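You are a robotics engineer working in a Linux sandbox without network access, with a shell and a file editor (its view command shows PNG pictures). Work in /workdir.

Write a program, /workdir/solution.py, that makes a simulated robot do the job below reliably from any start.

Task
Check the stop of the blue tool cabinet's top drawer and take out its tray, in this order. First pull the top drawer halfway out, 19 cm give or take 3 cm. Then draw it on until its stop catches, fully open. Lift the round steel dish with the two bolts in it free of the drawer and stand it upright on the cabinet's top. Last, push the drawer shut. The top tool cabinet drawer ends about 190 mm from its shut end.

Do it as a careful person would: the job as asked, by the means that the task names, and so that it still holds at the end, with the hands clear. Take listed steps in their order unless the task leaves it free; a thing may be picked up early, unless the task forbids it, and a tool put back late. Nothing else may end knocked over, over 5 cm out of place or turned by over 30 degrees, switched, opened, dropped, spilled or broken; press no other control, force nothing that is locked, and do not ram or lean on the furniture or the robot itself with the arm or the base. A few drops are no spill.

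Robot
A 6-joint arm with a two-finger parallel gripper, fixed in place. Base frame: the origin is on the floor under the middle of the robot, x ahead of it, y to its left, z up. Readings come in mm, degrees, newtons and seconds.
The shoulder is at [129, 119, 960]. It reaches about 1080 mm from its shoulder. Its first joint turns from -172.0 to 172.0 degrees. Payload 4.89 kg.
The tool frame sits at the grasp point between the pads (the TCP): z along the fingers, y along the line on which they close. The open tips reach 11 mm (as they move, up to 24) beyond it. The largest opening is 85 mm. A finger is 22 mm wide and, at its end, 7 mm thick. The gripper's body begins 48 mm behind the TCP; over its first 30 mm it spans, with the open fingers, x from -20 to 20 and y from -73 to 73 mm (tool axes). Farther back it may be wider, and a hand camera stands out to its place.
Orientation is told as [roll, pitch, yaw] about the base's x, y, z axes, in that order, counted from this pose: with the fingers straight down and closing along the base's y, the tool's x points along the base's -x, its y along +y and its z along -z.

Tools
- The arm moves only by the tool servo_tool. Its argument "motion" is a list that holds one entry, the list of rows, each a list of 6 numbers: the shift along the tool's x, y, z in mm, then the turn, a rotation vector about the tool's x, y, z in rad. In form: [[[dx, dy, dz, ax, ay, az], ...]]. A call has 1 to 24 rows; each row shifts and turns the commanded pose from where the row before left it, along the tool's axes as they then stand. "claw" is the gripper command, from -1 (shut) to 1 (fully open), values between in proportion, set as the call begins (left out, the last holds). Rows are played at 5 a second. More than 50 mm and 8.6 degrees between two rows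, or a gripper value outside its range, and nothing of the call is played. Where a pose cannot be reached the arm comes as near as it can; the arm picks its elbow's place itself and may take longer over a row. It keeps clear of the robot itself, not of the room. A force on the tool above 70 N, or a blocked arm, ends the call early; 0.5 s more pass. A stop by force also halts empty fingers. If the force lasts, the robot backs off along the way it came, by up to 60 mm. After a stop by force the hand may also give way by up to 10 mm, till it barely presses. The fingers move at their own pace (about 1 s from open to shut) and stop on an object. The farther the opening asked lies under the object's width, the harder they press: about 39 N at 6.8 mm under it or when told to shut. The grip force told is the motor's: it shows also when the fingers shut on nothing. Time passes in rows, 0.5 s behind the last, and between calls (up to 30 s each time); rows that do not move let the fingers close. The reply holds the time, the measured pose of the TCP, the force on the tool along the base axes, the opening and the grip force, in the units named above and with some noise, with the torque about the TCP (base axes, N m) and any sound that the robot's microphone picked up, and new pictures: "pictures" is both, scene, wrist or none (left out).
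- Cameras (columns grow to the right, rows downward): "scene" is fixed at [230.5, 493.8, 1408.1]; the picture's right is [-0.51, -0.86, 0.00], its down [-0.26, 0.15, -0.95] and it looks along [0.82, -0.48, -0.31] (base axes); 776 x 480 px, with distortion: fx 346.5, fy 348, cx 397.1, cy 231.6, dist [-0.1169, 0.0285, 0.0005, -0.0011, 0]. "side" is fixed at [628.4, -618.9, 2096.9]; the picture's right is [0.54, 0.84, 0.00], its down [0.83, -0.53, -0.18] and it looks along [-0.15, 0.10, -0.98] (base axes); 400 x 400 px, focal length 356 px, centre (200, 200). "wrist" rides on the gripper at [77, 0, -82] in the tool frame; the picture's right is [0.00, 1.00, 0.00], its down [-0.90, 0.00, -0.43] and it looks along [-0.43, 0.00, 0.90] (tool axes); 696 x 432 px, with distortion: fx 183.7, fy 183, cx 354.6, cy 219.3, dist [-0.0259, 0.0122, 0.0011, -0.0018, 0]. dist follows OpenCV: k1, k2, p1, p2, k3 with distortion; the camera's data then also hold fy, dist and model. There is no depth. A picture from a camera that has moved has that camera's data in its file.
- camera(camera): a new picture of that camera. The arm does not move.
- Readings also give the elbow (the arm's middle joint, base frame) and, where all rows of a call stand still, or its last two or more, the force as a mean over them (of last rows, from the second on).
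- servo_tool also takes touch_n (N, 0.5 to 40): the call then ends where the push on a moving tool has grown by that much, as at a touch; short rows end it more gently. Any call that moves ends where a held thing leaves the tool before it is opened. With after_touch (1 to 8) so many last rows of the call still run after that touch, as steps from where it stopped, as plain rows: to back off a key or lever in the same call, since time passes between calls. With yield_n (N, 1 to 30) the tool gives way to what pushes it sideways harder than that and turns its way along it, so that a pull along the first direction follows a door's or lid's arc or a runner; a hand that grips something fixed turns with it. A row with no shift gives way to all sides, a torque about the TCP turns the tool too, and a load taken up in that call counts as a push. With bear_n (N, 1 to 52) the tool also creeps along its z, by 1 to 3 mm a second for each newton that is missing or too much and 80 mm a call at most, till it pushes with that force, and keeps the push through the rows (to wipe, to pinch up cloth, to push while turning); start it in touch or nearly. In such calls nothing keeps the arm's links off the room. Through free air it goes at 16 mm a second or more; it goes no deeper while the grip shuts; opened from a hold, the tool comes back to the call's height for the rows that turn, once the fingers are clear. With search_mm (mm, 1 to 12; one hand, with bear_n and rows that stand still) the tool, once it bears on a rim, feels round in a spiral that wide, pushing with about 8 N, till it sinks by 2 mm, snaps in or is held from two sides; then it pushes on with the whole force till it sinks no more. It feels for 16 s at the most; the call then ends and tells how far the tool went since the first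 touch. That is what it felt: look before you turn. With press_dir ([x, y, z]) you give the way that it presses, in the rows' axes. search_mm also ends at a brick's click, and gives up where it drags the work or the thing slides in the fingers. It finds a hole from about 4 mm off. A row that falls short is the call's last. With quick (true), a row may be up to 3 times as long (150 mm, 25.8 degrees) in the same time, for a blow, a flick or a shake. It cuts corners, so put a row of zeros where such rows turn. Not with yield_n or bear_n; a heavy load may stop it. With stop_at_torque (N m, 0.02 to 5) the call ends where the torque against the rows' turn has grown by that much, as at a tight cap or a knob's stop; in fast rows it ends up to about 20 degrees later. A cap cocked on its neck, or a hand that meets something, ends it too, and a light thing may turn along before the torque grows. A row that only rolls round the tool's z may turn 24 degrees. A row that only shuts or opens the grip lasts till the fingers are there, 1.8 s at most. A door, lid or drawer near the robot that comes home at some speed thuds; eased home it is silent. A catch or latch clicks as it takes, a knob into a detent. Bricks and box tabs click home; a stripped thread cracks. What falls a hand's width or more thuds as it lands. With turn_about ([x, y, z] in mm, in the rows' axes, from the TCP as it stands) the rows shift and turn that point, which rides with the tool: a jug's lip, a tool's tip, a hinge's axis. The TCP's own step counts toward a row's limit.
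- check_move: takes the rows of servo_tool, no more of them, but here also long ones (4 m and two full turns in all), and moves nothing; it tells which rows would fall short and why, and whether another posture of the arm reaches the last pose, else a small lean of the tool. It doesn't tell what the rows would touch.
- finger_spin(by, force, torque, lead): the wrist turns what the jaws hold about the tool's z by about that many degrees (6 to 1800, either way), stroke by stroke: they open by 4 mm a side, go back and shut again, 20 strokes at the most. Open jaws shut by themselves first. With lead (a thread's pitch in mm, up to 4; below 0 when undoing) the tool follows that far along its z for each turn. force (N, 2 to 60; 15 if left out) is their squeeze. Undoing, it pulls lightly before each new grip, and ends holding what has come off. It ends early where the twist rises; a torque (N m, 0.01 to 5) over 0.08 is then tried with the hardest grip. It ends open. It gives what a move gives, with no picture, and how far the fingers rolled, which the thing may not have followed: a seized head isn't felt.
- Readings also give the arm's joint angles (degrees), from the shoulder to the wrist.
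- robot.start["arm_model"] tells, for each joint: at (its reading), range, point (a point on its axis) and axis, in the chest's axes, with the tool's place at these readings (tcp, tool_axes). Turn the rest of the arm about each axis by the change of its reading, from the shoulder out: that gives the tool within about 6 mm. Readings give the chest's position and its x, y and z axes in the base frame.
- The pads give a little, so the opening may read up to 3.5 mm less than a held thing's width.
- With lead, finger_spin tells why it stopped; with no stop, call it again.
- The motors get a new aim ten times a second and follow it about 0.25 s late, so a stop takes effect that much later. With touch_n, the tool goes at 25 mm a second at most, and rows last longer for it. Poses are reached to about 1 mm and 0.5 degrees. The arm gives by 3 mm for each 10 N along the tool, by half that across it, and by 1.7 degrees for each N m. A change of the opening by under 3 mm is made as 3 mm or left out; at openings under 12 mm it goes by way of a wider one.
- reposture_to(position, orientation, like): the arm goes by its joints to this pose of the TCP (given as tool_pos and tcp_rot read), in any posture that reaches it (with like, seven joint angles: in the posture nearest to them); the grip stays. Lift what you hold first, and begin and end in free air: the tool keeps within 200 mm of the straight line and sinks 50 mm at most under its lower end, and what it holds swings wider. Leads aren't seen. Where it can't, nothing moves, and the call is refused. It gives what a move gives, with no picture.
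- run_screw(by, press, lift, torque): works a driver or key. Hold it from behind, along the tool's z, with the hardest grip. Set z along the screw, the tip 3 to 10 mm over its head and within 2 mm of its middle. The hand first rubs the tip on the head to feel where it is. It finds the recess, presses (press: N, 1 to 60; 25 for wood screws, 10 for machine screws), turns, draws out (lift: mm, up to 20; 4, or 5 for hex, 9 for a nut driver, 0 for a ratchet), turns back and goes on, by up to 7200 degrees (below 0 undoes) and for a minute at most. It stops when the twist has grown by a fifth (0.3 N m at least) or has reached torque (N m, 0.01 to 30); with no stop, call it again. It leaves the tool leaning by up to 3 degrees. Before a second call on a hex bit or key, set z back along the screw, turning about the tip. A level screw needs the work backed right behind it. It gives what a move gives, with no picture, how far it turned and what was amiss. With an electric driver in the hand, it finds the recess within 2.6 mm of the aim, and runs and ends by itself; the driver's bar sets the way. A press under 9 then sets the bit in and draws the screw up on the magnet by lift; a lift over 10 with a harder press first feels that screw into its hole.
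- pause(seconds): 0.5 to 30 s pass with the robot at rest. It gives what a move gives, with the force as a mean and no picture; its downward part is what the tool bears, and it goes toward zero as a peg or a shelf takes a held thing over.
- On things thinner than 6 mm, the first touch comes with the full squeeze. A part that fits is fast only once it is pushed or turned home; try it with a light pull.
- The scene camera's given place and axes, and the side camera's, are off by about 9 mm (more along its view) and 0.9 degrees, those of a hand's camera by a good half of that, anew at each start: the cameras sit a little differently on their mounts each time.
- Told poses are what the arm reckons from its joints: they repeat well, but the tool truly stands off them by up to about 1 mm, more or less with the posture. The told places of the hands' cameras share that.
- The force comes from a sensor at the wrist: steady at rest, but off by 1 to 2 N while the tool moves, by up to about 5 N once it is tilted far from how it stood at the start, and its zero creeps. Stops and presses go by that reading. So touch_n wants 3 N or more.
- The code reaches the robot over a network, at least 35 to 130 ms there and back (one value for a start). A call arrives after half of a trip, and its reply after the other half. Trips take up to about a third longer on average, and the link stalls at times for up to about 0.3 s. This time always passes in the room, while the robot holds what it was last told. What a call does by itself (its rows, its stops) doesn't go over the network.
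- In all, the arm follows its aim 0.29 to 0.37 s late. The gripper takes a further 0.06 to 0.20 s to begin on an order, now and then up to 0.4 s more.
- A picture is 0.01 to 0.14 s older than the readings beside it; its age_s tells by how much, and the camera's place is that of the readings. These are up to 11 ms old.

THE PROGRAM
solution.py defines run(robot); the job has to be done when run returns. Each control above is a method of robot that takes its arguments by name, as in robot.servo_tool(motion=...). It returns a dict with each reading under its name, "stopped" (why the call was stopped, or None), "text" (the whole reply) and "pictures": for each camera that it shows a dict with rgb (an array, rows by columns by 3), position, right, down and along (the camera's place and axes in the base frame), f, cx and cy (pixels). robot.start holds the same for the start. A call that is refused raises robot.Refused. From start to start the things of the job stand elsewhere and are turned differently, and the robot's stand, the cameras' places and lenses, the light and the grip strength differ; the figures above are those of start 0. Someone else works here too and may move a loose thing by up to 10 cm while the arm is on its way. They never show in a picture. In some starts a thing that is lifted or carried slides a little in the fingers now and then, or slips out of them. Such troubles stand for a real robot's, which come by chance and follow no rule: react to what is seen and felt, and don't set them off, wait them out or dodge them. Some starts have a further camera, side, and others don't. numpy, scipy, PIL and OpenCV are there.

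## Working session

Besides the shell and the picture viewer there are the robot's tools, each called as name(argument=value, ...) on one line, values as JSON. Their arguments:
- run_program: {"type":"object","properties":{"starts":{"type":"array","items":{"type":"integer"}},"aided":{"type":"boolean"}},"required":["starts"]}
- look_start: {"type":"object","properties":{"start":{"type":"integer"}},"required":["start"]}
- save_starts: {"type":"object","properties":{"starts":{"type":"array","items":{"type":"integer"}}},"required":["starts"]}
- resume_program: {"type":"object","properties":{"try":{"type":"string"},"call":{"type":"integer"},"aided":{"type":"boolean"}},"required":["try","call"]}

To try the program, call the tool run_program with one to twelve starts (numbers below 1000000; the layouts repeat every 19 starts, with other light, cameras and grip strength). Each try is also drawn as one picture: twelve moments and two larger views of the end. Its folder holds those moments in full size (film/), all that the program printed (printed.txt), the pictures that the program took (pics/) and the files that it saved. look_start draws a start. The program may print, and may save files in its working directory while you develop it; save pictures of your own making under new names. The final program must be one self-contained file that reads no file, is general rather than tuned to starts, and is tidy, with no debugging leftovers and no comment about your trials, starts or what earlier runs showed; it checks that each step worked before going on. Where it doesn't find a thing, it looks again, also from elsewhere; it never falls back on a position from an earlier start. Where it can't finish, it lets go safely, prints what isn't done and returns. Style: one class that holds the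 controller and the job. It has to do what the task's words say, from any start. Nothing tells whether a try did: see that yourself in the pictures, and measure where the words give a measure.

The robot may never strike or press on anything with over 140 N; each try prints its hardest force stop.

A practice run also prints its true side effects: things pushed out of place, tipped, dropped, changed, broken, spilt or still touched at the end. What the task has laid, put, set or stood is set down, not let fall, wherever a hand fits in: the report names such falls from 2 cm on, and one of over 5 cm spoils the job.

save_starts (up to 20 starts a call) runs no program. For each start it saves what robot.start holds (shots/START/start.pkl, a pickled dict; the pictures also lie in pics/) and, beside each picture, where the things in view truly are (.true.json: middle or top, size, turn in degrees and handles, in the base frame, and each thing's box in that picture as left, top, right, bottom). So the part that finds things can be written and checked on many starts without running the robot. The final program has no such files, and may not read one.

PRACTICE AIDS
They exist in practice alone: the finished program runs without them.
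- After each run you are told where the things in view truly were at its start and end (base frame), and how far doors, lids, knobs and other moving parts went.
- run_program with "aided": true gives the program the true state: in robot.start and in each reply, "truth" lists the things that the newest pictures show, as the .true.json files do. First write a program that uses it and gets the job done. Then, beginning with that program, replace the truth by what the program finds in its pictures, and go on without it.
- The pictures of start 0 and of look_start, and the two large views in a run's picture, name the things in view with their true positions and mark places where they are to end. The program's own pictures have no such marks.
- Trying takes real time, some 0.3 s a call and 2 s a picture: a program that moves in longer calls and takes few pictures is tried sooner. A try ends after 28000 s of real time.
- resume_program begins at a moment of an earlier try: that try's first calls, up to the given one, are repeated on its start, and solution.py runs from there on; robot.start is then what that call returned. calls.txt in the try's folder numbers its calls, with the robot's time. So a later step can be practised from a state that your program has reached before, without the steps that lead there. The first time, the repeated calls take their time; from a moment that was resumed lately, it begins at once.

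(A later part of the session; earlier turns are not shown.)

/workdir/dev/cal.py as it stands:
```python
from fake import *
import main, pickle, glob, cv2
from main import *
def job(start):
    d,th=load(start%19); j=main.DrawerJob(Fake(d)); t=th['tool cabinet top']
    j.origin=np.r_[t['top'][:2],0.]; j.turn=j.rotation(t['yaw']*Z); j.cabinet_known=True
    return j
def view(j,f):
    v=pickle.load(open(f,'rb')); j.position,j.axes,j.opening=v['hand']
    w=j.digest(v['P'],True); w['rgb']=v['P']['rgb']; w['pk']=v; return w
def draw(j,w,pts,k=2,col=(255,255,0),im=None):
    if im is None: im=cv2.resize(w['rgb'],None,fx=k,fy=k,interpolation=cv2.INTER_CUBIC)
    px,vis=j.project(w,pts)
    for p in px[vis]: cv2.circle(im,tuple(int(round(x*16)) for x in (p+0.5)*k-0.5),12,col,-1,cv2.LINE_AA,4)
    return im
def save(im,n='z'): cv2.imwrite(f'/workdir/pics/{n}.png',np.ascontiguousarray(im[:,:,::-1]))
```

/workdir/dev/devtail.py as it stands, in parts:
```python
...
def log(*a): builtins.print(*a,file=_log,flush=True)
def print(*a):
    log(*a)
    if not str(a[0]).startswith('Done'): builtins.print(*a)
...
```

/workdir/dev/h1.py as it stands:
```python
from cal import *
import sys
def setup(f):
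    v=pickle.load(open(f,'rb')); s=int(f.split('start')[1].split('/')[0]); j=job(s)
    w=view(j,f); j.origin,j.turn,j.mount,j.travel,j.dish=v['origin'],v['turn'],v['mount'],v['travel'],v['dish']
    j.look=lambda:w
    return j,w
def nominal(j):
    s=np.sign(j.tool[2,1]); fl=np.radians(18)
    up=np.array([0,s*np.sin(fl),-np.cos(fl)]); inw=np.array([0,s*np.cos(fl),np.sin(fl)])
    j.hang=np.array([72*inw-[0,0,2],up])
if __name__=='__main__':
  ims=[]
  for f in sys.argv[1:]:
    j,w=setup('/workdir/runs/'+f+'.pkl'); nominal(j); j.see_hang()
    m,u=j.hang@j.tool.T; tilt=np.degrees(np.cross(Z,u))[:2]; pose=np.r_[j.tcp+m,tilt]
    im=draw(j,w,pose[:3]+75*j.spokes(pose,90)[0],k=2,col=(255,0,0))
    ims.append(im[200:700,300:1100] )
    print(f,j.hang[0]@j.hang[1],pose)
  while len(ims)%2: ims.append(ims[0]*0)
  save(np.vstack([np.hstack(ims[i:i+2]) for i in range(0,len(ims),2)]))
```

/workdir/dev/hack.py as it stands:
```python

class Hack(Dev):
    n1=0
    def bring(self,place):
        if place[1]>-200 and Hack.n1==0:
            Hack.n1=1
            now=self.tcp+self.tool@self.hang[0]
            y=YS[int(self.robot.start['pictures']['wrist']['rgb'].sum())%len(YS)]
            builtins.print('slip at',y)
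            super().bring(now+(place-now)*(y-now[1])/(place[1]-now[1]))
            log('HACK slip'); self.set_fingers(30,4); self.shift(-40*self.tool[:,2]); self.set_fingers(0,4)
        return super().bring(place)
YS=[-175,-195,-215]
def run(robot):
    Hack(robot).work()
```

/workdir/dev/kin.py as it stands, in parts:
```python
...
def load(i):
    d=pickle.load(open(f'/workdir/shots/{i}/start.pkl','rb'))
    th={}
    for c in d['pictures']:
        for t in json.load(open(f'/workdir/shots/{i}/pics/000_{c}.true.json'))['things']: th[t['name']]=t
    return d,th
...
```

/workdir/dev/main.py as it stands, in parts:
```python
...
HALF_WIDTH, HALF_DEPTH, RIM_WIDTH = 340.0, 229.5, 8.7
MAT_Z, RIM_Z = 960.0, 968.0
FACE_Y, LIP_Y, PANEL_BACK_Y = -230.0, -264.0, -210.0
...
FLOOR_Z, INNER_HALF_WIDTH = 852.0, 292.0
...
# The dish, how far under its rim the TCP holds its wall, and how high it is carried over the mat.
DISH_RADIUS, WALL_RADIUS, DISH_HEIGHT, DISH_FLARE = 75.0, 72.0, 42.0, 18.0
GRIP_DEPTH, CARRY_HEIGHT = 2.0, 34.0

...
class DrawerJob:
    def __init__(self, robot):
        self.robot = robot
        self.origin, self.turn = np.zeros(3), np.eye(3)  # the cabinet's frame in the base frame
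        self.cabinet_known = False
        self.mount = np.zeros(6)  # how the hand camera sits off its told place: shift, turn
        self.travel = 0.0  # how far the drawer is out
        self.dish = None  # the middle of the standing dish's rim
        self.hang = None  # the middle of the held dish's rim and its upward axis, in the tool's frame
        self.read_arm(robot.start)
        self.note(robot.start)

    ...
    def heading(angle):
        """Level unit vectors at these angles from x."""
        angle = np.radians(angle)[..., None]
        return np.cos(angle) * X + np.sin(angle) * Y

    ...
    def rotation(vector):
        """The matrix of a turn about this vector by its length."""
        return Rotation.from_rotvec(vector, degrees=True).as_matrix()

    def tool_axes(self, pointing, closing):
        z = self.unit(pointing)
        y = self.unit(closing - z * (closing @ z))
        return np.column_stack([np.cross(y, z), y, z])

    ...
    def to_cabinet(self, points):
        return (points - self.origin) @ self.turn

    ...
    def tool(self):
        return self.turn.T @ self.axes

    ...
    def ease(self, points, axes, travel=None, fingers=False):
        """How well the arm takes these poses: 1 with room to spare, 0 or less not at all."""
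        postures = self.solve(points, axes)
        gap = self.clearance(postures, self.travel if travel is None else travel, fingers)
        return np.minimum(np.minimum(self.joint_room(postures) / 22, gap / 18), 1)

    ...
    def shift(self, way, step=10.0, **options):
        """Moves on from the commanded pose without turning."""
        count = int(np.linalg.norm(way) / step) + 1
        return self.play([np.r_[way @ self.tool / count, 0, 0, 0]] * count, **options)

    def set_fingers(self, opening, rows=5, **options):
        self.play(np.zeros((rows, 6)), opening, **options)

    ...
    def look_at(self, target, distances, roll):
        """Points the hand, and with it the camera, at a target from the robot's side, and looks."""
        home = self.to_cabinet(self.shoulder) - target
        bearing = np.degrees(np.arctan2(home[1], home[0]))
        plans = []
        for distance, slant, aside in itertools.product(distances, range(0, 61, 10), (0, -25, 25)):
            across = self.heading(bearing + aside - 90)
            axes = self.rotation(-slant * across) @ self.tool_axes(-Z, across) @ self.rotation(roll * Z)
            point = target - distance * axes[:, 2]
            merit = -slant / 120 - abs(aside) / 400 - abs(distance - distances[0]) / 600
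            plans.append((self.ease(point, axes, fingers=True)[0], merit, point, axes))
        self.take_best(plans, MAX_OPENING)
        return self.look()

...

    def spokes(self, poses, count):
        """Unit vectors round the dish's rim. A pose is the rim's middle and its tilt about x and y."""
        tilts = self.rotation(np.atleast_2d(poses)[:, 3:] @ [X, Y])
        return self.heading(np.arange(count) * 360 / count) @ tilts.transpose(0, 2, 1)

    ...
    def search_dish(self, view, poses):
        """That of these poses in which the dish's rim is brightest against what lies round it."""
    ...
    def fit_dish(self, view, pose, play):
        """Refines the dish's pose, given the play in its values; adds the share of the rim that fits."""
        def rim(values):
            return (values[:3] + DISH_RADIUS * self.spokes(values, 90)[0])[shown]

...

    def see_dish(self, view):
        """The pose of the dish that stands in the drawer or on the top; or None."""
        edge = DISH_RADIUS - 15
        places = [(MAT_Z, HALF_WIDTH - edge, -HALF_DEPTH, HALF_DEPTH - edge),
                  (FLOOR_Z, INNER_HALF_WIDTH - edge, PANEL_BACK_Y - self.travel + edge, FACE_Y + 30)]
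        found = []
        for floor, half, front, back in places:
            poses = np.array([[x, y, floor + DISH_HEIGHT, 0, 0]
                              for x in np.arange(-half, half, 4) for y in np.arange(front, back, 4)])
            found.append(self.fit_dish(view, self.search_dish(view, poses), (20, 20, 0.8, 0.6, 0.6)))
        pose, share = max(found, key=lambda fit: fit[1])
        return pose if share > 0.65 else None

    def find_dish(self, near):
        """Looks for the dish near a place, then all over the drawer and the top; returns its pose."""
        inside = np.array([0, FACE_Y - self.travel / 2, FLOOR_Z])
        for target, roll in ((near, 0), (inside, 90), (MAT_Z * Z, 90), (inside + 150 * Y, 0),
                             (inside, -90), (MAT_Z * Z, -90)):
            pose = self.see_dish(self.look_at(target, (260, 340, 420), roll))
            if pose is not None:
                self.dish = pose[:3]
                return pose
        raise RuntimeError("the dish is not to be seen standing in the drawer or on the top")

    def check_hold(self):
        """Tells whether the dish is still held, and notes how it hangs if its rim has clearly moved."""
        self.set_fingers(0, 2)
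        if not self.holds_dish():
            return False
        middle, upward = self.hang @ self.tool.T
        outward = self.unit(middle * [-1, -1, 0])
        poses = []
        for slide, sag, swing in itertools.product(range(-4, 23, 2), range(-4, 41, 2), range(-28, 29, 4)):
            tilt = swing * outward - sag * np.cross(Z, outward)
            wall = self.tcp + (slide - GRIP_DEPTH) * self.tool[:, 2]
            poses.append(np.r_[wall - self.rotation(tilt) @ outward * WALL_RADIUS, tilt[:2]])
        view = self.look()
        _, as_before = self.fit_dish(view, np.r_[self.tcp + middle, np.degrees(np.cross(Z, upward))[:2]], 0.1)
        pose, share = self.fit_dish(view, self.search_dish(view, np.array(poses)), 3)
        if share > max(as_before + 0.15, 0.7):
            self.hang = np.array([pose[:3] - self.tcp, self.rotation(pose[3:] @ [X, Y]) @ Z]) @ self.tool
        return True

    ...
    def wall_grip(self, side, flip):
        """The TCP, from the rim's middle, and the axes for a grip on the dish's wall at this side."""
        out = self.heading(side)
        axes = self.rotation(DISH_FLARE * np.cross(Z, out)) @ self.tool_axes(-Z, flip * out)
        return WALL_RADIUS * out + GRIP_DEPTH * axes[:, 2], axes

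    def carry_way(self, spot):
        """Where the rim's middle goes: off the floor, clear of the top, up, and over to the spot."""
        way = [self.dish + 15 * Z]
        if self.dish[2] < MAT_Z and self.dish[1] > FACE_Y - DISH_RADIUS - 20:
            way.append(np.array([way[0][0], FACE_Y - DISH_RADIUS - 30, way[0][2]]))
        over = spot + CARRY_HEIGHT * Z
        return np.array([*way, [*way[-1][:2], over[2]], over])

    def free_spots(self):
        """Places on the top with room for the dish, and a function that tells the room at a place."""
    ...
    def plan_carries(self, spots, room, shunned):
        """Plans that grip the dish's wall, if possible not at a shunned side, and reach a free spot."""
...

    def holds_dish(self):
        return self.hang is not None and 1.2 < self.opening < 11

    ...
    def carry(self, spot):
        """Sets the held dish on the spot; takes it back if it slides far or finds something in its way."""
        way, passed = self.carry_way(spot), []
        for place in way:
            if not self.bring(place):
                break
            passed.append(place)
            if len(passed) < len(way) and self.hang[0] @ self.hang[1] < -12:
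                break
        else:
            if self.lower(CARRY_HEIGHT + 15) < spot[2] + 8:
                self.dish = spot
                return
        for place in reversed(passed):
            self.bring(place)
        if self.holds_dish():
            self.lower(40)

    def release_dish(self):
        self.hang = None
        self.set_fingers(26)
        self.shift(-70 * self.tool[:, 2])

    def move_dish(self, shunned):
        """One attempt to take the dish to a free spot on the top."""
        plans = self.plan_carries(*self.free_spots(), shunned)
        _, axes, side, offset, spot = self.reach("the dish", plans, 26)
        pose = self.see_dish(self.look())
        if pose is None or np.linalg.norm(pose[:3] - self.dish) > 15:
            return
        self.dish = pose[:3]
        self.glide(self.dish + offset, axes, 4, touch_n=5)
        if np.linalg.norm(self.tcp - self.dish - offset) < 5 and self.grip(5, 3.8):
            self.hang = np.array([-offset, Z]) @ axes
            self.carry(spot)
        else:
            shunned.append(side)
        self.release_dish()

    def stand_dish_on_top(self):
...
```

```bash
cd /workdir/runs; sed -n '/HACK slip$/,$p' 017_start111/log.txt | cut -c1-190 | head -44; echo; sed -n '/HACK slip$/,$p' 017_start109/log.txt | grep "look\|fit_dish" | cut -c1-170 | head -12; cd ../dev; python - <<'EOF'
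import pickle,cv2,numpy as np,re
ims=[]
for r in ['017_start109','017_start110','017_start111','017_start112']:
    L=open('/workdir/runs/'+r+'/log.txt').read().split('HACK slip')[1]
    f=re.search(r'look (v\d+) w 8',L).group(1); print(r,f)
    v=pickle.load(open(f'/workdir/runs/{r}/{f}.pkl','rb')); im=cv2.resize(v['P']['rgb'],None,fx=2,fy=2,interpolation=cv2.INTER_CUBIC)[150:650,300:1100]; ims.append(im)
cv2.imwrite('/workdir/pics/z.png',np.vstack([np.hstack(ims[:2]),np.hstack(ims[2:])])[:,:,::-1])
EOF
```

```text
HACK slip
   t114 n4  p [ -44.6 -216.7 1032.5] F [-0.9 -0.1 -1.4] w 29.9 0.1 q [ 28  42  56 117  94 -78] 
   t116 n5  p [ -57.  -219.9 1070.3] F [-0.9  0.8 -1.1] w 29.9 0.0 q [ 28  39  54 113  94 -78] 
   t118 n4  p [ -57.  -219.9 1070.4] F [-0.9  0.8 -0.7] w 0.0 32.6 q [ 28  39  54 113  94 -78] 
 bring -> False  (0.0s)
 bring -> False  (0.0s)
 bring -> False  (0.0s)
   t120 n5  p [ -57.  -219.9 1070.4] F [-0.8  0.6 -0.7] w 26.1 0.1 q [ 28  39  54 113  94 -78] 
   t123 n8  p [ -79.4 -227.1 1136. ] F [-2.2  0.1 -1.3] w 26.1 0.1 q [ 28  35  51 106  94 -77] 
   t126 n13  p [ -43.5 -480.8 1150.6] F [-0.  -0.2 -1.2] w 84.7 0.2 q [  7  27  58  95  88 -11] 
  look v14 w 84.7 
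 fit_dish -> [  24.2 -171.7 1001.9   -0.2   -0.2] 0.00  (0.0s)
 fit_dish -> [-140. -418.  894.    0.    0.] 0.00  (0.0s)
   t130 n13  p [  -0.  -416.5 1111.6] F [-0.5  0.1 -0.4] w 84.7 0.1 q [12 46 29 75 90 81] 
  look v15 w 84.7 
 fit_dish -> [  28.  -181.5 1002.     0.     0. ] 0.00  (0.0s)
 fit_dish -> [-194.4 -461.6  894.    -0.    -0. ] 0.00  (0.0s)
   t134 n10  p [ -94.4  -90.5 1184.8] F [-0.7  0.9 -1.9] w 84.7 0.0 q [ 34  44  34 107  85  81] 
  look v16 w 84.7 
 fit_dish -> [-223.9   56.  1002.     0.    -0. ] 0.00  (0.0s)
 fit_dish -> [-140. -390.  894.    0.    0.] 0.00  (0.0s)
   t138 n12  p [ -38.9 -289.3 1107.7] F [-0.5  0.1 -1.2] w 84.7 0.1 q [ 21  41  43  94  88 -10] 
  look v17 w 84.7 
 fit_dish -> [  24.3 -180.3 1001.9   -0.2   -0.1] 0.51  (0.0s)
 fit_dish -> [ 104. -390.  894.    0.    0.] 0.00  (0.0s)
   t141 n12  p [   0.2 -415.2 1111.7] F [-0.4  0.2 -1.3] w 84.7 0.0 q [  12   46   29   75   90 -100] 
  look v18 w 84.7 
 fit_dish -> [ 180.  -221.5 1002.     0.     0. ] 0.00  (0.0s)
 fit_dish -> [-189.8 -474.8  894.    -0.    -0. ] 0.00  (0.0s)
   t145 n10  p [ -93.2  -90.1 1185. ] F [-1.7  0.4 -1.6] w 84.7 0.0 q [ 34  44  34 107  85 -98] 
  look v19 w 84.7 
 fit_dish -> [  22.8 -192.9 1001.8   -0.6   -0.3] 0.93  (0.0s)
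 fit_dish -> [  36. -218.  894.    0.    0.] 0.00  (0.0s)
   t149 n13  p [-112.7 -177.6 1220.2] F [-1.4  0.7 -1.6] w 84.7 0.1 q [ 30  31  51 111  84 -10] 
  look v20 w 84.7 
   t153 n12  p [ -57.5 -239.4 1066.8] F [-1.3  0.8 -0.2] w 26.1 0.1 q [ 25  38  57 112  88 -95] 
 reach -> [ -57.8 -239.4 1066.5] 210 [-61.8 -35.7  -1.9] [  20.  -90. 1002.] [ 26.8  15.5 -95.1] the dish best [(1.0, 0.75)] (0.0s)
  look v21 w 26.1 
 fit_dish -> [  29.1 -185.5 1002.4   -0.9   -0.4] 0.33  (0.1s)
 fit_dish -> [-128. -410.  894.    0.    0.] 0.00  (0.0s)
   t157 n13  p [ -85.2 -266.1 1226.6] F [-1.7  0.9 -1.4] w 84.7 0.1 q [ 23  25  58 113  84 -10] 
  look v22 w 84.7 
 fit_dish -> [  27.1 -190.6 1001.6   -3.     0.1] 0.61  (0.1s)
 fit_dish -> [ 108. -358.  894.    0.    0.] 0.00  (0.0s)

  look v15 w 85.1 
 fit_dish -> [   7.8 -216.  1001.5   -1.5    0. ] 0.60  (0.0s)
 fit_dish -> [-140. -479.  894.    0.    0.] 0.00  (0.0s)
  look v16 w 85.1 
 fit_dish -> [  23.  -197.2 1002.3   -0.4   -0.5] 0.38  (0.1s)
 fit_dish -> [-132.8 -458.8  894.    -0.     0. ] 0.00  (0.0s)
  look v17 w 85.1 
 fit_dish -> [-232.    54.5 1002.     0.     0. ] 0.00  (0.0s)
 fit_dish -> [-144. -359.  894.    0.    0.] 0.00  (0.0s)
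  look v18 w 85.1 
 fit_dish -> [  16.  -189.5 1002.     0.     0. ] 0.00  (0.0s)
 fit_dish -> [ 164. -475.  894.    0.    0.] 0.00  (0.0s)
017_start109 v15
017_start110 v15
017_start111 v14
017_start112 v14
```

View /workdir/pics/z.png

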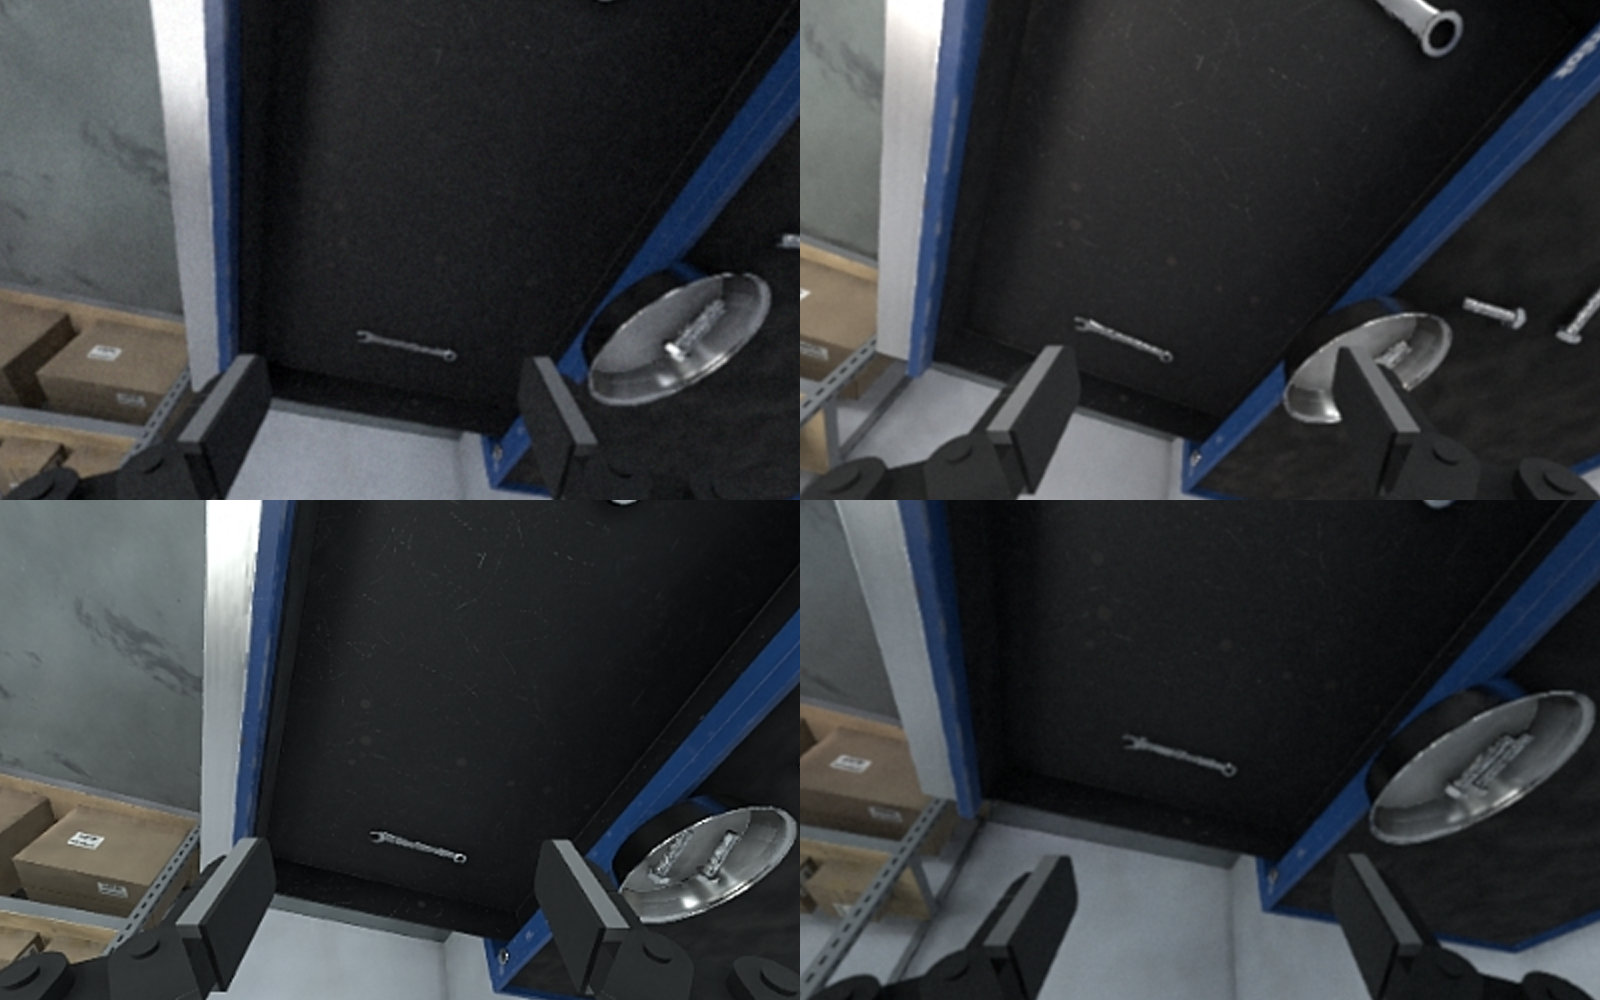

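```bash
cd /workdir/dev; python - <<'EOF'
s=open('main.py').read()
def rep(a,b):
    global s
    assert s.count(a)==1,(a,s.count(a)); s=s.replace(a,b)
rep('''DISH_RADIUS, WALL_RADIUS, DISH_HEIGHT, DISH_FLARE = 75.0, 72.0, 42.0, 18.0
''','''DISH_RADIUS, WALL_RADIUS, FOOT_RADIUS, DISH_HEIGHT, DISH_FLARE = 75.0, 72.0, 60.0, 42.0, 18.0
''')
rep('''        self.dish = None  # the middle of the standing dish's rim
''','''        self.dish, self.tilt = None, np.eye(3)  # the middle of the standing dish's rim, and how it leans
''')
old=s[s.index('    def see_dish(self, view):'):s.index('    def find_dish(self, near):')]
rep(old,'''    def see_dish(self, view):
        """The pose of the dish that stands, level or askew, in the drawer or on the top; or None."""
        edge = DISH_RADIUS - 15
        places = [(MAT_Z, HALF_WIDTH - edge, -HALF_DEPTH, HALF_DEPTH - edge),
                  (FLOOR_Z, INNER_HALF_WIDTH - edge, PANEL_BACK_Y - self.travel + edge, FACE_Y + 30)]
        shifts, tilts = range(-32, 33, 4), range(-12, 13, 3)
        propped = np.array([[x, y, FOOT_RADIUS * np.radians(np.hypot(a, b)), a, b]
                            for x, y, a, b in itertools.product(shifts, shifts, tilts, tilts)])
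        level, askew = [], []
        for floor, half, front, back in places:
            poses = np.array([[x, y, floor + DISH_HEIGHT, 0, 0]
                              for x in np.arange(-half, half, 4) for y in np.arange(front, back, 4)])
            rough = self.search_dish(view, poses)
            level.append(self.fit_dish(view, rough, (20, 20, 0.8, 0.6, 0.6)))
            askew.append(self.fit_dish(view, self.search_dish(view, rough + propped), (20, 20, 2, 2, 2)))
        level, askew = (max(fits, key=lambda fit: fit[1]) for fits in (level, askew))
        if askew[1] > max(level[1] + 0.1, 0.85):
            return askew[0]
        return level[0] if level[1] > 0.65 else None

''')
rep('''                self.dish = pose[:3]
                return pose
''','''                self.dish, self.tilt = pose[:3], self.rotation(pose[3:] @ [X, Y])
                return pose
''')
rep('''        out = self.heading(side)
        axes = self.rotation(DISH_FLARE * np.cross(Z, out)) @ self.tool_axes(-Z, flip * out)
''','''        out, up = self.tilt @ self.heading(side), self.tilt @ Z
        axes = self.rotation(DISH_FLARE * np.cross(up, out)) @ self.tool_axes(-up, flip * out)
''')
rep('''                self.dish = spot
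                return
''','''                return
''')
old=s[s.index('    def release_dish(self):'):s.index('    def move_dish(self, shunned):')]
rep(old,'')
rep('''            self.hang = np.array([-offset, Z]) @ axes
            self.carry(spot)
        else:
            shunned.append(side)
        self.release_dish()
''','''            self.hang = np.array([-offset, self.tilt @ Z]) @ axes
            self.carry(spot)
            x, y, _ = self.tcp + self.tool @ self.hang[0]
            self.dish, self.hang = np.array([x, y, (MAT_Z if y > FACE_Y else FLOOR_Z) + DISH_HEIGHT]), None
        else:
            shunned.append(side)
        self.set_fingers(26)
        self.shift(-70 * self.tool[:, 2])
''')
open('main.py','w').write(s)
EOF
cat > t1.py <<'EOF'
from h1 import *
import re,time
np.set_printoptions(precision=1,suppress=True,linewidth=220)
T={'109':(322,894,990),'110':(177,882,991),'111':(822,522,987),'112':(308,945,991)}
for s in T:
    r='/workdir/runs/017_start'+s
    L=open(r+'/log.txt').read().split('HACK slip')[1]
    for f in re.findall(r'look (v\d+) w',L)[:12]:
        j,w=setup(f'{r}/{f}.pkl'); fits=[]; f0=j.fit_dish
        def ff(*a):
            x=f0(*a); fits.append(round(float(x[1]),2)); return x
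        j.fit_dish=ff; t=time.time(); p=j.see_dish(w)
        print(s,f,w['hand'][2],'true mid',j.to_cabinet(np.array(T[s],float)),p,fits,f'{time.time()-t:.1f}s')
EOF
python t1.py
```

```text
109 v15 85.1 true mid [   8.9 -212.6  990. ] [   9.  -213.7 1013.6  -12.4   -0.7] [0.6, 1.0, 0.0, 0.0] 1.1s
109 v16 85.1 true mid [   8.9 -212.6  990. ] None [0.38, 0.76, 0.0, 0.21] 1.1s
109 v17 85.1 true mid [   8.9 -212.6  990. ] None [0.0, 0.0, 0.0, 0.0] 1.0s
109 v18 85.1 true mid [   8.9 -212.6  990. ] None [0.0, 0.62, 0.0, 0.0] 0.9s
109 v19 85.1 true mid [   8.9 -212.6  990. ] None [0.0, 0.0, 0.0, 0.0] 1.0s
109 v20 85.1 true mid [   8.9 -212.6  990. ] [  10.7 -208.2 1008.3  -11.6   -0.6] [0.57, 0.98, 0.0, 0.0] 1.0s
110 v15 84.7 true mid [  -1.1 -218.   991. ] None [0.34, 0.42, 0.0, 0.0] 1.0s
110 v16 84.7 true mid [  -1.1 -218.   991. ] None [0.33, 0.8, 0.0, 0.0] 1.1s
110 v17 84.7 true mid [  -1.1 -218.   991. ] None [0.0, 0.0, 0.0, 0.0] 1.1s
110 v18 84.7 true mid [  -1.1 -218.   991. ] None [0.42, 0.82, 0.0, 0.0] 1.1s
110 v19 84.7 true mid [  -1.1 -218.   991. ] None [0.0, 0.0, 0.0, 0.0] 1.1s
110 v20 84.7 true mid [  -1.1 -218.   991. ] [  -0.9 -216.2 1006.1   -6.2   -3.7] [0.78, 0.95, 0.0, 0.0] 1.0s
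110 v21 84.7 true mid [  -1.1 -218.   991. ] [  -0.9 -213.7 1012.5  -14.5   -0.6] [0.36, 0.98, 0.54, 0.67] 1.1s
110 v22 26.5 true mid [  -1.1 -218.   991. ] [  -1.5 -214.5 1014.5  -14.7    0.3] [0.0, 1.0, 0.0, 0.0] 1.0s
110 v23 85.3 true mid [  -1.1 -218.   991. ] [  -1.3 -214.1 1013.7  -14.3   -0.7] [0.43, 1.0, 0.49, 0.53] 1.2s
110 v24 85.3 true mid [  -1.1 -218.   991. ] None [0.38, 0.8, 0.0, 0.0] 1.0s
110 v25 85.3 true mid [  -1.1 -218.   991. ] None [0.0, 0.0, 0.0, 0.0] 1.1s
110 v26 85.3 true mid [  -1.1 -218.   991. ] None [0.44, 0.8, 0.0, 0.0] 1.0s
111 v14 84.7 true mid [  22.4 -193.3  987. ] [  19.6 -196.9 1011.5   -8.4    0.1] [0.0, 1.0, 0.0, 0.0] 1.3s
111 v15 84.7 true mid [  22.4 -193.3  987. ] None [0.0, 0.0, 0.0, 0.0] 1.3s
111 v16 84.7 true mid [  22.4 -193.3  987. ] None [0.0, 0.0, 0.0, 0.0] 1.4s
111 v17 84.7 true mid [  22.4 -193.3  987. ] None [0.51, 0.51, 0.0, 0.0] 1.4s
111 v18 84.7 true mid [  22.4 -193.3  987. ] None [0.0, 0.0, 0.0, 0.0] 1.1s
111 v19 84.7 true mid [  22.4 -193.3  987. ] [  22.8 -192.9 1001.8   -0.6   -0.3] [0.93, 1.0, 0.0, 0.0] 1.3s
111 v20 84.7 true mid [  22.4 -193.3  987. ] [  21.8 -192.  1008.6   -8.6   -0.3] [0.57, 0.98, 0.42, 0.62] 1.5s
111 v21 26.1 true mid [  22.4 -193.3  987. ] [  21.1 -191.9 1009.3   -9.     0.1] [0.33, 1.0, 0.0, 0.0] 1.2s
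111 v22 84.7 true mid [  22.4 -193.3  987. ] [  20.8 -192.4 1008.7   -8.7   -0.1] [0.61, 0.99, 0.0, 0.0] 1.2s
111 v23 84.7 true mid [  22.4 -193.3  987. ] None [0.42, 0.44, 0.0, 0.0] 1.1s
111 v24 84.7 true mid [  22.4 -193.3  987. ] None [0.0, 0.0, 0.0, 0.0] 1.3s
111 v25 84.7 true mid [  22.4 -193.3  987. ] None [0.31, 0.47, 0.0, 0.0] 1.3s
112 v14 84.9 true mid [  36.5 -218.   991. ] [  35.2 -214.8 1013.   -13.4   -0.4] [0.23, 1.0, 0.0, 0.0] 1.3s
112 v15 84.9 true mid [  36.5 -218.   991. ] None [0.0, 0.84, 0.0, 0.0] 1.3s
112 v16 84.9 true mid [  36.5 -218.   991. ] None [0.0, 0.0, 0.0, 0.0] 1.2s
112 v17 84.9 true mid [  36.5 -218.   991. ] None [0.0, 0.31, 0.0, 0.0] 1.3s
112 v18 84.9 true mid [  36.5 -218.   991. ] None [0.0, 0.0, 0.0, 0.0] 1.3s
112 v19 84.9 true mid [  36.5 -218.   991. ] [  34.6 -212.3 1014.2  -14.3    0.3] [0.61, 1.0, 0.0, 0.0] 1.4s
```

```bash
cd /workdir/dev; sed -i 's/shifts, tilts = range(-32, 33, 4), range(-12, 13, 3)/shifts, tilts = range(-28, 29, 4), range(-15, 16, 3)/' main.py; cat > t2.py <<'EOF'
from h1 import *
import re,time
from multiprocessing import Pool
np.set_printoptions(precision=1,suppress=True,linewidth=220)
jobs=[]
for r in sorted(glob.glob('/workdir/runs/01[2-6]_start*')):
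    L=open(r+'/log.txt').read()
    for m in re.finditer(r'look (v\d+) w ([\d.]+) ?\n fit_dish.*\n fit_dish',L):
        if float(m.group(2))>15: jobs.append(f'{r}/{m.group(1)}.pkl')
def one(f):
    j,w=setup(f); fits=[]; f0=j.fit_dish
    def ff(*a):
        x=f0(*a); fits.append(x); return x
    j.fit_dish=ff; p=j.see_dish(w)
    lv=max(fits[0::2],key=lambda x:x[1]); ak=max(fits[1::2],key=lambda x:x[1])
    return f[14:],p,lv,ak
with Pool(4) as P: R=P.map(one,jobs)
print(len(R))
for f,p,lv,ak in R:
    if p is None or not np.allclose(p,lv[0]) or lv[1]<0.88: print(f,p,'| level',lv[0],round(lv[1],2),'| askew',ak[0],round(ak[1],2))
EOF
time python t2.py; python t1.py | grep -v None | cut -c1-100
```

```text
134
012_start24/v09.pkl [   0.6 -310.2  894.1   -0.2   -0.2] | level [   0.6 -310.2  894.1   -0.2   -0.2] 0.8 | askew [   0.4 -310.3  897.7    1.8   -3.1] 0.88
013_start104/v10.pkl [  96.5 -384.8  894.     0.    -0.3] | level [  96.5 -384.8  894.     0.    -0.3] 0.86 | askew [  96.1 -385.1  894.6   -0.4   -0.5] 0.86
014_start104/v10.pkl [  96.7 -385.3  893.9   -0.    -0.5] | level [  96.7 -385.3  893.9   -0.    -0.5] 0.84 | askew [  96.9 -385.3  893.8   -0.    -0.8] 0.81
015_start101/v15.pkl None | level [ 192.  -193.5 1002.     0.     0. ] 0.0 | askew [ 180.  -201.5 1010.9   -6.     6. ] 0.0
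109 v15 85.1 true mid [   8.9 -212.6  990. ] [   9.  -213.7 1013.6  -12.4   -0.7] [0.6, 1.0, 0.0, 0.
109 v20 85.1 true mid [   8.9 -212.6  990. ] [   7.7 -209.4 1017.2  -14.1    1.8] [0.57, 1.0, 0.0, 0
110 v20 84.7 true mid [  -1.1 -218.   991. ] [  -0.9 -216.2 1006.1   -6.2   -3.7] [0.78, 0.95, 0.0, 
110 v21 84.7 true mid [  -1.1 -218.   991. ] [  -1.4 -213.6 1013.1  -14.7   -0.5] [0.36, 0.99, 0.54,
110 v22 26.5 true mid [  -1.1 -218.   991. ] [  -1.8 -214.6 1014.7  -14.8    0.4] [0.0, 1.0, 0.0, 0.
110 v23 85.3 true mid [  -1.1 -218.   991. ] [  -1.7 -214.3 1014.5  -14.6   -0.7] [0.43, 1.0, 0.49, 
111 v14 84.7 true mid [  22.4 -193.3  987. ] [  19.6 -196.9 1011.5   -8.4    0.1] [0.0, 1.0, 0.0, 0.
111 v19 84.7 true mid [  22.4 -193.3  987. ] [  22.8 -192.9 1001.8   -0.6   -0.3] [0.93, 1.0, 0.0, 0
111 v20 84.7 true mid [  22.4 -193.3  987. ] [  21.8 -192.  1008.6   -8.6   -0.3] [0.57, 0.98, 0.42,
111 v21 26.1 true mid [  22.4 -193.3  987. ] [  21.1 -191.9 1009.3   -9.     0.1] [0.33, 1.0, 0.0, 0
111 v22 84.7 true mid [  22.4 -193.3  987. ] [  20.8 -192.4 1008.7   -8.7   -0.1] [0.61, 0.99, 0.0, 
112 v14 84.9 true mid [  36.5 -218.   991. ] [  35.2 -214.8 1013.1  -13.4   -0.5] [0.23, 1.0, 0.0, 0
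112 v19 84.9 true mid [  36.5 -218.   991. ] [  34.6 -212.3 1014.2  -14.3    0.3] [0.61, 1.0, 0.0, 0
real	2m30.978s
user	4m22.593s
sys	0m28.531s
```

```bash
cd /workdir/dev; python - <<'EOF'
s=open('main.py').read()
def rep(a,b):
    global s
    assert s.count(a)==1,(a,s.count(a)); s=s.replace(a,b)
rep('''        self.dish, self.tilt = None, np.eye(3)  # the middle of the standing dish's rim, and how it leans
''','''        self.dish = self.tilt = None  # the middle of the standing dish's rim, its tilt about x and y
''')
rep('''    def spokes(self, poses, count):
        """Unit vectors round the dish's rim. A pose is the rim's middle and its tilt about x and y."""
        tilts = self.rotation(np.atleast_2d(poses)[:, 3:] @ [X, Y])
''','''    def dish_axes(self, tilt):
        return self.rotation(tilt @ [X, Y])

    def spokes(self, poses, count):
        """Unit vectors round the dish's rim. A pose is the rim's middle and its tilt about x and y."""
        tilts = self.dish_axes(np.atleast_2d(poses)[:, 3:])
''')
rep("self.dish, self.tilt = pose[:3], self.rotation(pose[3:] @ [X, Y])","self.dish, self.tilt = pose[:3], pose[3:]")
rep("self.rotation(pose[3:] @ [X, Y]) @ Z]","self.dish_axes(pose[3:]) @ Z]")
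rep("out, up = self.tilt @ self.heading(side), self.tilt @ Z","out, up = [self.heading(side), Z] @ self.dish_axes(self.tilt).T")
rep("np.array([-offset, self.tilt @ Z])","np.array([-offset, self.dish_axes(self.tilt) @ Z])")
rep("if pose is None or np.linalg.norm(pose[:3] - self.dish) > 15:","if pose is None or np.linalg.norm(pose[:3] - self.dish) > 15 or abs(pose[3:] - self.tilt).max() > 6:")
open('main.py','w').write(s)
EOF
sed -i 's/YS=\[.*/YS=[-180,-200,-215]/' hack.py; (cat main.py devtail.py hack.py) > ../solution.py
```

```text
(no output)
```

run_program(starts=[109,110,111,112,101,103])

```text
start 109: the program ran to its end; ended at 213 s after 89 calls; force stops 0; side effects: none; picture: runs/018_start109/film.png
truly, at the start (base frame, mm): top tool cabinet drawer middle [234.0, 968.0, 872.0], slid to 0.0 (shut 0.0, open 375.0); tool cabinet top top [164.0, 1038.0, 960.0], turned 45.0 degrees
truly, at the end (base frame, mm): top tool cabinet drawer middle [234.0, 968.0, 872.0], slid to -0.0 (shut 0.0, open 375.0); steel parts dish middle [270.0, 943.0, 981.0], turned -138.0 degrees; tool cabinet top top [164.0, 1038.0, 960.0], turned 45.0 degrees; bolt middle [191.0, 884.0, 969.0], turned -34.0 degrees; bolt middle [251.0, 958.0, 983.0], turned -119.0 degrees; bolt middle [240.0, 975.0, 983.0], turned -130.0 degrees; bolt middle [106.0, 912.0, 969.0], turned -115.0 degrees; folded cleaning cloth middle [-46.0, 930.0, 970.0], turned -135.0 degrees; second tool cabinet drawer middle [234.0, 968.0, 779.0], slid to 0.0 (shut 0.0, open 375.0)
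truly, parts that move: top tool cabinet drawer slides from 0 (shut) to 375 (open) mm: 0 at the start, 0 to 375 on the way, -0 at the end; second tool cabinet drawer slides from 0 (shut) to 375 (open) mm: 0 at the start, 0 to 0 on the way, 0 at the end; third tool cabinet drawer slides from 0 (shut) to 375 (open) mm: 0 at the start, 0 to 0 on the way, 0 at the end; fourth tool cabinet drawer slides from 0 (shut) to 375 (open) mm: 0 at the start, 0 to 0 on the way, 0 at the end
slip at -215

start 110: the program ran to its end; ended at 198 s after 85 calls; force stops 0; side effects: none; picture: runs/018_start110/film.png
truly, at the start (base frame, mm): top tool cabinet drawer middle [92.0, 968.0, 872.0], slid to 0.0 (shut 0.0, open 375.0); tool cabinet top top [23.0, 1038.0, 960.0], turned 45.0 degrees
truly, at the end (base frame, mm): top tool cabinet drawer middle [92.0, 968.0, 872.0], slid to -0.0 (shut 0.0, open 375.0); steel parts dish middle [122.0, 952.0, 981.0], turned -129.0 degrees; tool cabinet top top [23.0, 1038.0, 960.0], turned 45.0 degrees; bolt middle [122.0, 950.0, 983.0], turned -118.0 degrees; bolt middle [50.0, 884.0, 969.0], turned -34.0 degrees; bolt middle [92.0, 972.0, 983.0], turned -123.0 degrees; bolt middle [-35.0, 912.0, 969.0], turned -115.0 degrees; folded cleaning cloth middle [-187.0, 930.0, 970.0], turned -135.0 degrees; second tool cabinet drawer middle [92.0, 968.0, 779.0], slid to 0.0 (shut 0.0, open 375.0)
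truly, parts that move: top tool cabinet drawer slides from 0 (shut) to 375 (open) mm: 0 at the start, 0 to 375 on the way, -0 at the end; second tool cabinet drawer slides from 0 (shut) to 375 (open) mm: 0 at the start, 0 to 0 on the way, 0 at the end; third tool cabinet drawer slides from 0 (shut) to 375 (open) mm: 0 at the start, 0 to 0 on the way, 0 at the end; fourth tool cabinet drawer slides from 0 (shut) to 375 (open) mm: 0 at the start, 0 to 0 on the way, 0 at the end
slip at -215

start 111: the program ran to its end; ended at 207 s after 83 calls; force stops 0; side effects: none; picture: runs/018_start111/film.png
truly, at the start (base frame, mm): top tool cabinet drawer middle [800.0, 619.0, 872.0], slid to 0.0 (shut 0.0, open 375.0); tool cabinet top top [800.0, 718.0, 960.0], turned 0.0 degrees
truly, at the end (base frame, mm): top tool cabinet drawer middle [800.0, 619.0, 872.0], slid to -0.0 (shut 0.0, open 375.0); steel parts dish middle [819.0, 596.0, 981.0], turned -176.0 degrees; tool cabinet top top [800.0, 718.0, 960.0], turned 0.0 degrees; bolt middle [710.0, 590.0, 969.0], turned -79.0 degrees; bolt middle [820.0, 595.0, 983.0], turned -156.0 degrees; bolt middle [815.0, 630.0, 983.0], turned -171.0 degrees; bolt middle [670.0, 670.0, 969.0], turned -160.0 degrees; folded cleaning cloth middle [575.0, 790.0, 970.0], turned 180.0 degrees; second tool cabinet drawer middle [800.0, 619.0, 779.0], slid to 0.0 (shut 0.0, open 375.0)
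truly, parts that move: top tool cabinet drawer slides from 0 (shut) to 375 (open) mm: 0 at the start, 0 to 375 on the way, -0 at the end; second tool cabinet drawer slides from 0 (shut) to 375 (open) mm: 0 at the start, 0 to 0 on the way, 0 at the end; third tool cabinet drawer slides from 0 (shut) to 375 (open) mm: 0 at the start, 0 to 0 on the way, 0 at the end; fourth tool cabinet drawer slides from 0 (shut) to 375 (open) mm: 0 at the start, 0 to 0 on the way, 0 at the end
slip at -200

start 112: the program ran to its end; ended at 130 s after 55 calls; force stops 0; side effects: none; picture: runs/018_start112/film.png
truly, at the start (base frame, mm): top tool cabinet drawer middle [199.0, 1004.0, 872.0], slid to 0.0 (shut 0.0, open 375.0); tool cabinet top top [129.0, 1073.0, 960.0], turned 45.0 degrees
truly, at the end (base frame, mm): top tool cabinet drawer middle [464.0, 738.0, 872.0], slid to 375.0 (shut 0.0, open 375.0); steel parts dish middle [306.0, 944.0, 990.0], turned -131.0 degrees; tool cabinet top top [129.0, 1073.0, 960.0], turned 45.0 degrees; bolt middle [156.0, 919.0, 969.0], turned -34.0 degrees; bolt middle [71.0, 948.0, 969.0], turned -115.0 degrees; bolt middle [270.0, 977.0, 979.0], turned -138.0 degrees; bolt middle [284.0, 972.0, 983.0], turned -142.0 degrees; folded cleaning cloth middle [-81.0, 965.0, 970.0], turned -135.0 degrees
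truly, parts that move: top tool cabinet drawer slides from 0 (shut) to 375 (open) mm: 0 at the start, 0 to 375 on the way, 375 at the end; second tool cabinet drawer slides from 0 (shut) to 375 (open) mm: 0 at the start, 0 to 0 on the way, 0 at the end; third tool cabinet drawer slides from 0 (shut) to 375 (open) mm: 0 at the start, 0 to 0 on the way, 0 at the end; fourth tool cabinet drawer slides from 0 (shut) to 375 (open) mm: 0 at the start, 0 to 0 on the way, 0 at the end
slip at -215
Not done: stand the dish on the top, push the drawer shut (the arm finds no way to the dish).

start 101: the program ran to its end; ended at 214 s after 89 calls; force stops 0; side effects: none; picture: runs/018_start101/film.png
truly, at the start (base frame, mm): top tool cabinet drawer middle [250.0, -919.0, 872.0], slid to 0.0 (shut 0.0, open 375.0); tool cabinet top top [250.0, -1018.0, 960.0], turned 180.0 degrees
truly, at the end (base frame, mm): top tool cabinet drawer middle [250.0, -919.0, 872.0], slid to -0.0 (shut 0.0, open 375.0); steel parts dish middle [179.0, -916.0, 981.0], turned -5.0 degrees; tool cabinet top top [250.0, -1018.0, 960.0], turned 180.0 degrees; bolt middle [181.0, -898.0, 983.0], turned -5.0 degrees; bolt middle [340.0, -890.0, 969.0], turned 101.0 degrees; bolt middle [179.0, -943.0, 983.0], turned -5.0 degrees; bolt middle [380.0, -970.0, 969.0], turned 20.0 degrees; second tool cabinet drawer middle [250.0, -919.0, 779.0], slid to 0.0 (shut 0.0, open 375.0)
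truly, parts that move: top tool cabinet drawer slides from 0 (shut) to 375 (open) mm: 0 at the start, 0 to 375 on the way, -0 at the end; second tool cabinet drawer slides from 0 (shut) to 375 (open) mm: 0 at the start, 0 to 0 on the way, 0 at the end; third tool cabinet drawer slides from 0 (shut) to 375 (open) mm: 0 at the start, 0 to 0 on the way, 0 at the end; fourth tool cabinet drawer slides from 0 (shut) to 375 (open) mm: 0 at the start, 0 to 0 on the way, 0 at the end
slip at -180

start 103: the program ran to its end; ended at 213 s after 89 calls; force stops 0; side effects: none; picture: runs/018_start103/film.png
truly, at the start (base frame, mm): top tool cabinet drawer middle [163.0, 897.0, 872.0], slid to 0.0 (shut 0.0, open 375.0); tool cabinet top top [93.0, 967.0, 960.0], turned 45.0 degrees; bolt middle [120.0, 813.0, 969.0], turned -34.0 degrees
truly, at the end (base frame, mm): top tool cabinet drawer middle [163.0, 897.0, 872.0], slid to -0.0 (shut 0.0, open 375.0); steel parts dish middle [179.0, 938.0, 981.0], turned -138.0 degrees; tool cabinet top top [93.0, 967.0, 960.0], turned 45.0 degrees; bolt middle [120.0, 813.0, 969.0], turned -34.0 degrees; bolt middle [191.0, 927.0, 983.0], turned -135.0 degrees; bolt middle [164.0, 954.0, 983.0], turned -137.0 degrees; bolt middle [35.0, 841.0, 969.0], turned -115.0 degrees; folded cleaning cloth middle [-117.0, 859.0, 970.0], turned -135.0 degrees; second tool cabinet drawer middle [163.0, 897.0, 779.0], slid to 0.0 (shut 0.0, open 375.0)
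truly, parts that move: top tool cabinet drawer slides from 0 (shut) to 375 (open) mm: 0 at the start, 0 to 375 on the way, -0 at the end; second tool cabinet drawer slides from 0 (shut) to 375 (open) mm: 0 at the start, 0 to 0 on the way, 0 at the end; third tool cabinet drawer slides from 0 (shut) to 375 (open) mm: 0 at the start, 0 to 0 on the way, 0 at the end; fourth tool cabinet drawer slides from 0 (shut) to 375 (open) mm: 0 at the start, 0 to 0 on the way, 0 at the end
slip at -180
```

```bash
cd /workdir/dev; python - <<'EOF'
s=open('main.py').read()
def rep(a,b):
    global s
    assert s.count(a)==1,(a,s.count(a)); s=s.replace(a,b)
rep('''        """The TCP, from the rim's middle, and the axes for a grip on the dish's wall at this side."""
        out, up = [self.heading(side), Z] @ self.dish_axes(self.tilt).T
        axes = self.rotation(DISH_FLARE * np.cross(up, out)) @ self.tool_axes(-up, flip * out)
''','''        """The TCP, from the rim's middle, and the axes for a grip on the level dish's wall at this side."""
        out = self.heading(side)
        axes = self.rotation(DISH_FLARE * np.cross(Z, out)) @ self.tool_axes(-Z, flip * out)
''')
old=s[s.index("        plans = []\n        for side, flip in"):s.index('    def holds_dish(self):')]
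rep(old,'''        lean, plans = self.dish_axes(self.tilt), []
        for side, flip in itertools.product(range(0, 360, 15), (1, -1)):
            offset, axes = self.wall_grip(side, flip)
            back = -70 * axes[:, 2]
            x, y, z = self.dish + (DISH_RADIUS + 36) * self.heading(side)
            if z < MAT_Z and not (abs(x) < INNER_HALF_WIDTH and PANEL_BACK_Y - self.travel < y < FACE_Y):
                continue
            at, above = self.dish + lean @ offset, self.dish + lean @ (offset + back)
            taking = min(self.ease([above, at], lean @ axes).min(),
                         self.ease(self.carry_way(spots[0])[:-1] + offset, axes).min())
            if taking <= 0:
                continue
            placing = np.min([self.ease(spots + offset + lift, axes) for lift in (0, back)], axis=0)
            placing[room(spots + offset) < 18] = -9
            best = np.argmax(placing + merits)
            merit = merits[best] - sum(abs((side - other + 180) % 360 - 180) < 25 for other in shunned)
            plans.append((min(taking, placing[best]), merit, above, lean @ axes,
                          side, lean @ offset, spots[best]))
        return plans

''')
open('main.py','w').write(s)
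EOF
sed -n '/HACK slip$/,$p' ../runs/018_start112/log.txt | grep "look\|fit_dish" | cut -c1-100
cat > t3.py <<'EOF'
from h1 import *
import re
np.set_printoptions(precision=2,suppress=True,linewidth=220)
r='/workdir/runs/018_start112'
L=open(r+'/log.txt').read().split('HACK slip')[1]
vs=re.findall(r'look (v\d+) w',L)
j,w=setup(f'{r}/{vs[0]}.pkl'); p=j.see_dish(w); print(p)
j,w=setup(f'{r}/{vs[-1]}.pkl'); j.dish,j.tilt=p[:3],p[3:]; j.look_at=lambda *a:w
spots,room=j.free_spots(); print(len(spots),spots.min(0),spots.max(0))
P=j.plan_carries(spots,room,[])
for q in sorted(P,key=lambda q:-q[0])[:5]: print(q[0],q[1],q[4],q[6])
for side in range(0,360,15):
  for flip in (1,-1):
    o,a=j.wall_grip(side,flip); l=j.dish_axes(j.tilt)
    print(side,flip,j.ease([j.dish+l@(o-70*a[:,2]),j.dish+l@o],l@a),j.ease(spots+o,a).max().round(2),end=' | ')
  print()
EOF
python t3.py
```

```text
  look v14 w 84.9 
 fit_dish -> [  41.2 -200.8 1002.    -0.6    0.1] 0.34  (0.1s)
 fit_dish -> [  32.9 -212.4 1012.8  -13.3   -0.3] 0.96  (0.0s)
 fit_dish -> [ 108. -359.  894.    0.    0.] 0.00  (0.0s)
 fit_dish -> [ 108.  -363.   898.4    3.     3. ] 0.00  (0.0s)
  look v15 w 84.9 
[  32.92 -212.37 1012.8   -13.26   -0.29]
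547 [ -60. -140. 1002.] [ 230.  120. 1002.]
0.30119165330197006 0.402264480509787 210 [  10. -130. 1002.]
0.30119165330197006 0.402264480509787 210 [  10. -130. 1002.]
0 1 [-5. -5.] -5.0 | 0 -1 [-5. -5.] -5.0 | 
15 1 [-5. -5.] -5.0 | 15 -1 [-5. -5.] -5.0 | 
30 1 [-5. -5.] -5.0 | 30 -1 [-5. -5.] -5.0 | 
45 1 [-5. -5.] -5.0 | 45 -1 [-5. -5.] -5.0 | 
60 1 [-5. -5.] -5.0 | 60 -1 [-5. -5.] -5.0 | 
75 1 [-5. -5.] -5.0 | 75 -1 [-5. -5.] -5.0 | 
90 1 [-5. -5.] -5.0 | 90 -1 [-5. -5.] -5.0 | 
105 1 [-5. -5.] -5.0 | 105 -1 [-5. -5.] -5.0 | 
120 1 [-5. -5.] -5.0 | 120 -1 [-5. -5.] -5.0 | 
135 1 [-5. -5.] -5.0 | 135 -1 [-5. -5.] -5.0 | 
150 1 [-5. -5.] -5.0 | 150 -1 [-5. -5.] -5.0 | 
165 1 [-5. -5.] -5.0 | 165 -1 [-5. -5.] -5.0 | 
180 1 [-5. -5.] 0.24 | 180 -1 [-5. -5.] 0.24 | 
195 1 [-0.09  0.63] 0.93 | 195 -1 [-0.09  0.63] 0.93 | 
210 1 [0.3  0.78] 1.0 | 210 -1 [0.3  0.78] 1.0 | 
225 1 [-5.    0.59] 1.0 | 225 -1 [-5.    0.59] 1.0 | 
240 1 [-5. -5.] 0.71 | 240 -1 [-5. -5.] 0.71 | 
255 1 [-5. -5.] -5.0 | 255 -1 [-5. -5.] -5.0 | 
270 1 [-5. -5.] -5.0 | 270 -1 [-5. -5.] -5.0 | 
285 1 [-5. -5.] -5.0 | 285 -1 [-5. -5.] -5.0 | 
300 1 [-5. -5.] -5.0 | 300 -1 [-5. -5.] -5.0 | 
315 1 [-5. -5.] -5.0 | 315 -1 [-5. -5.] -5.0 | 
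330 1 [-5. -5.] -5.0 | 330 -1 [-5. -5.] -5.0 | 
345 1 [-5. -5.] -5.0 | 345 -1 [-5. -5.] -5.0 | 
```

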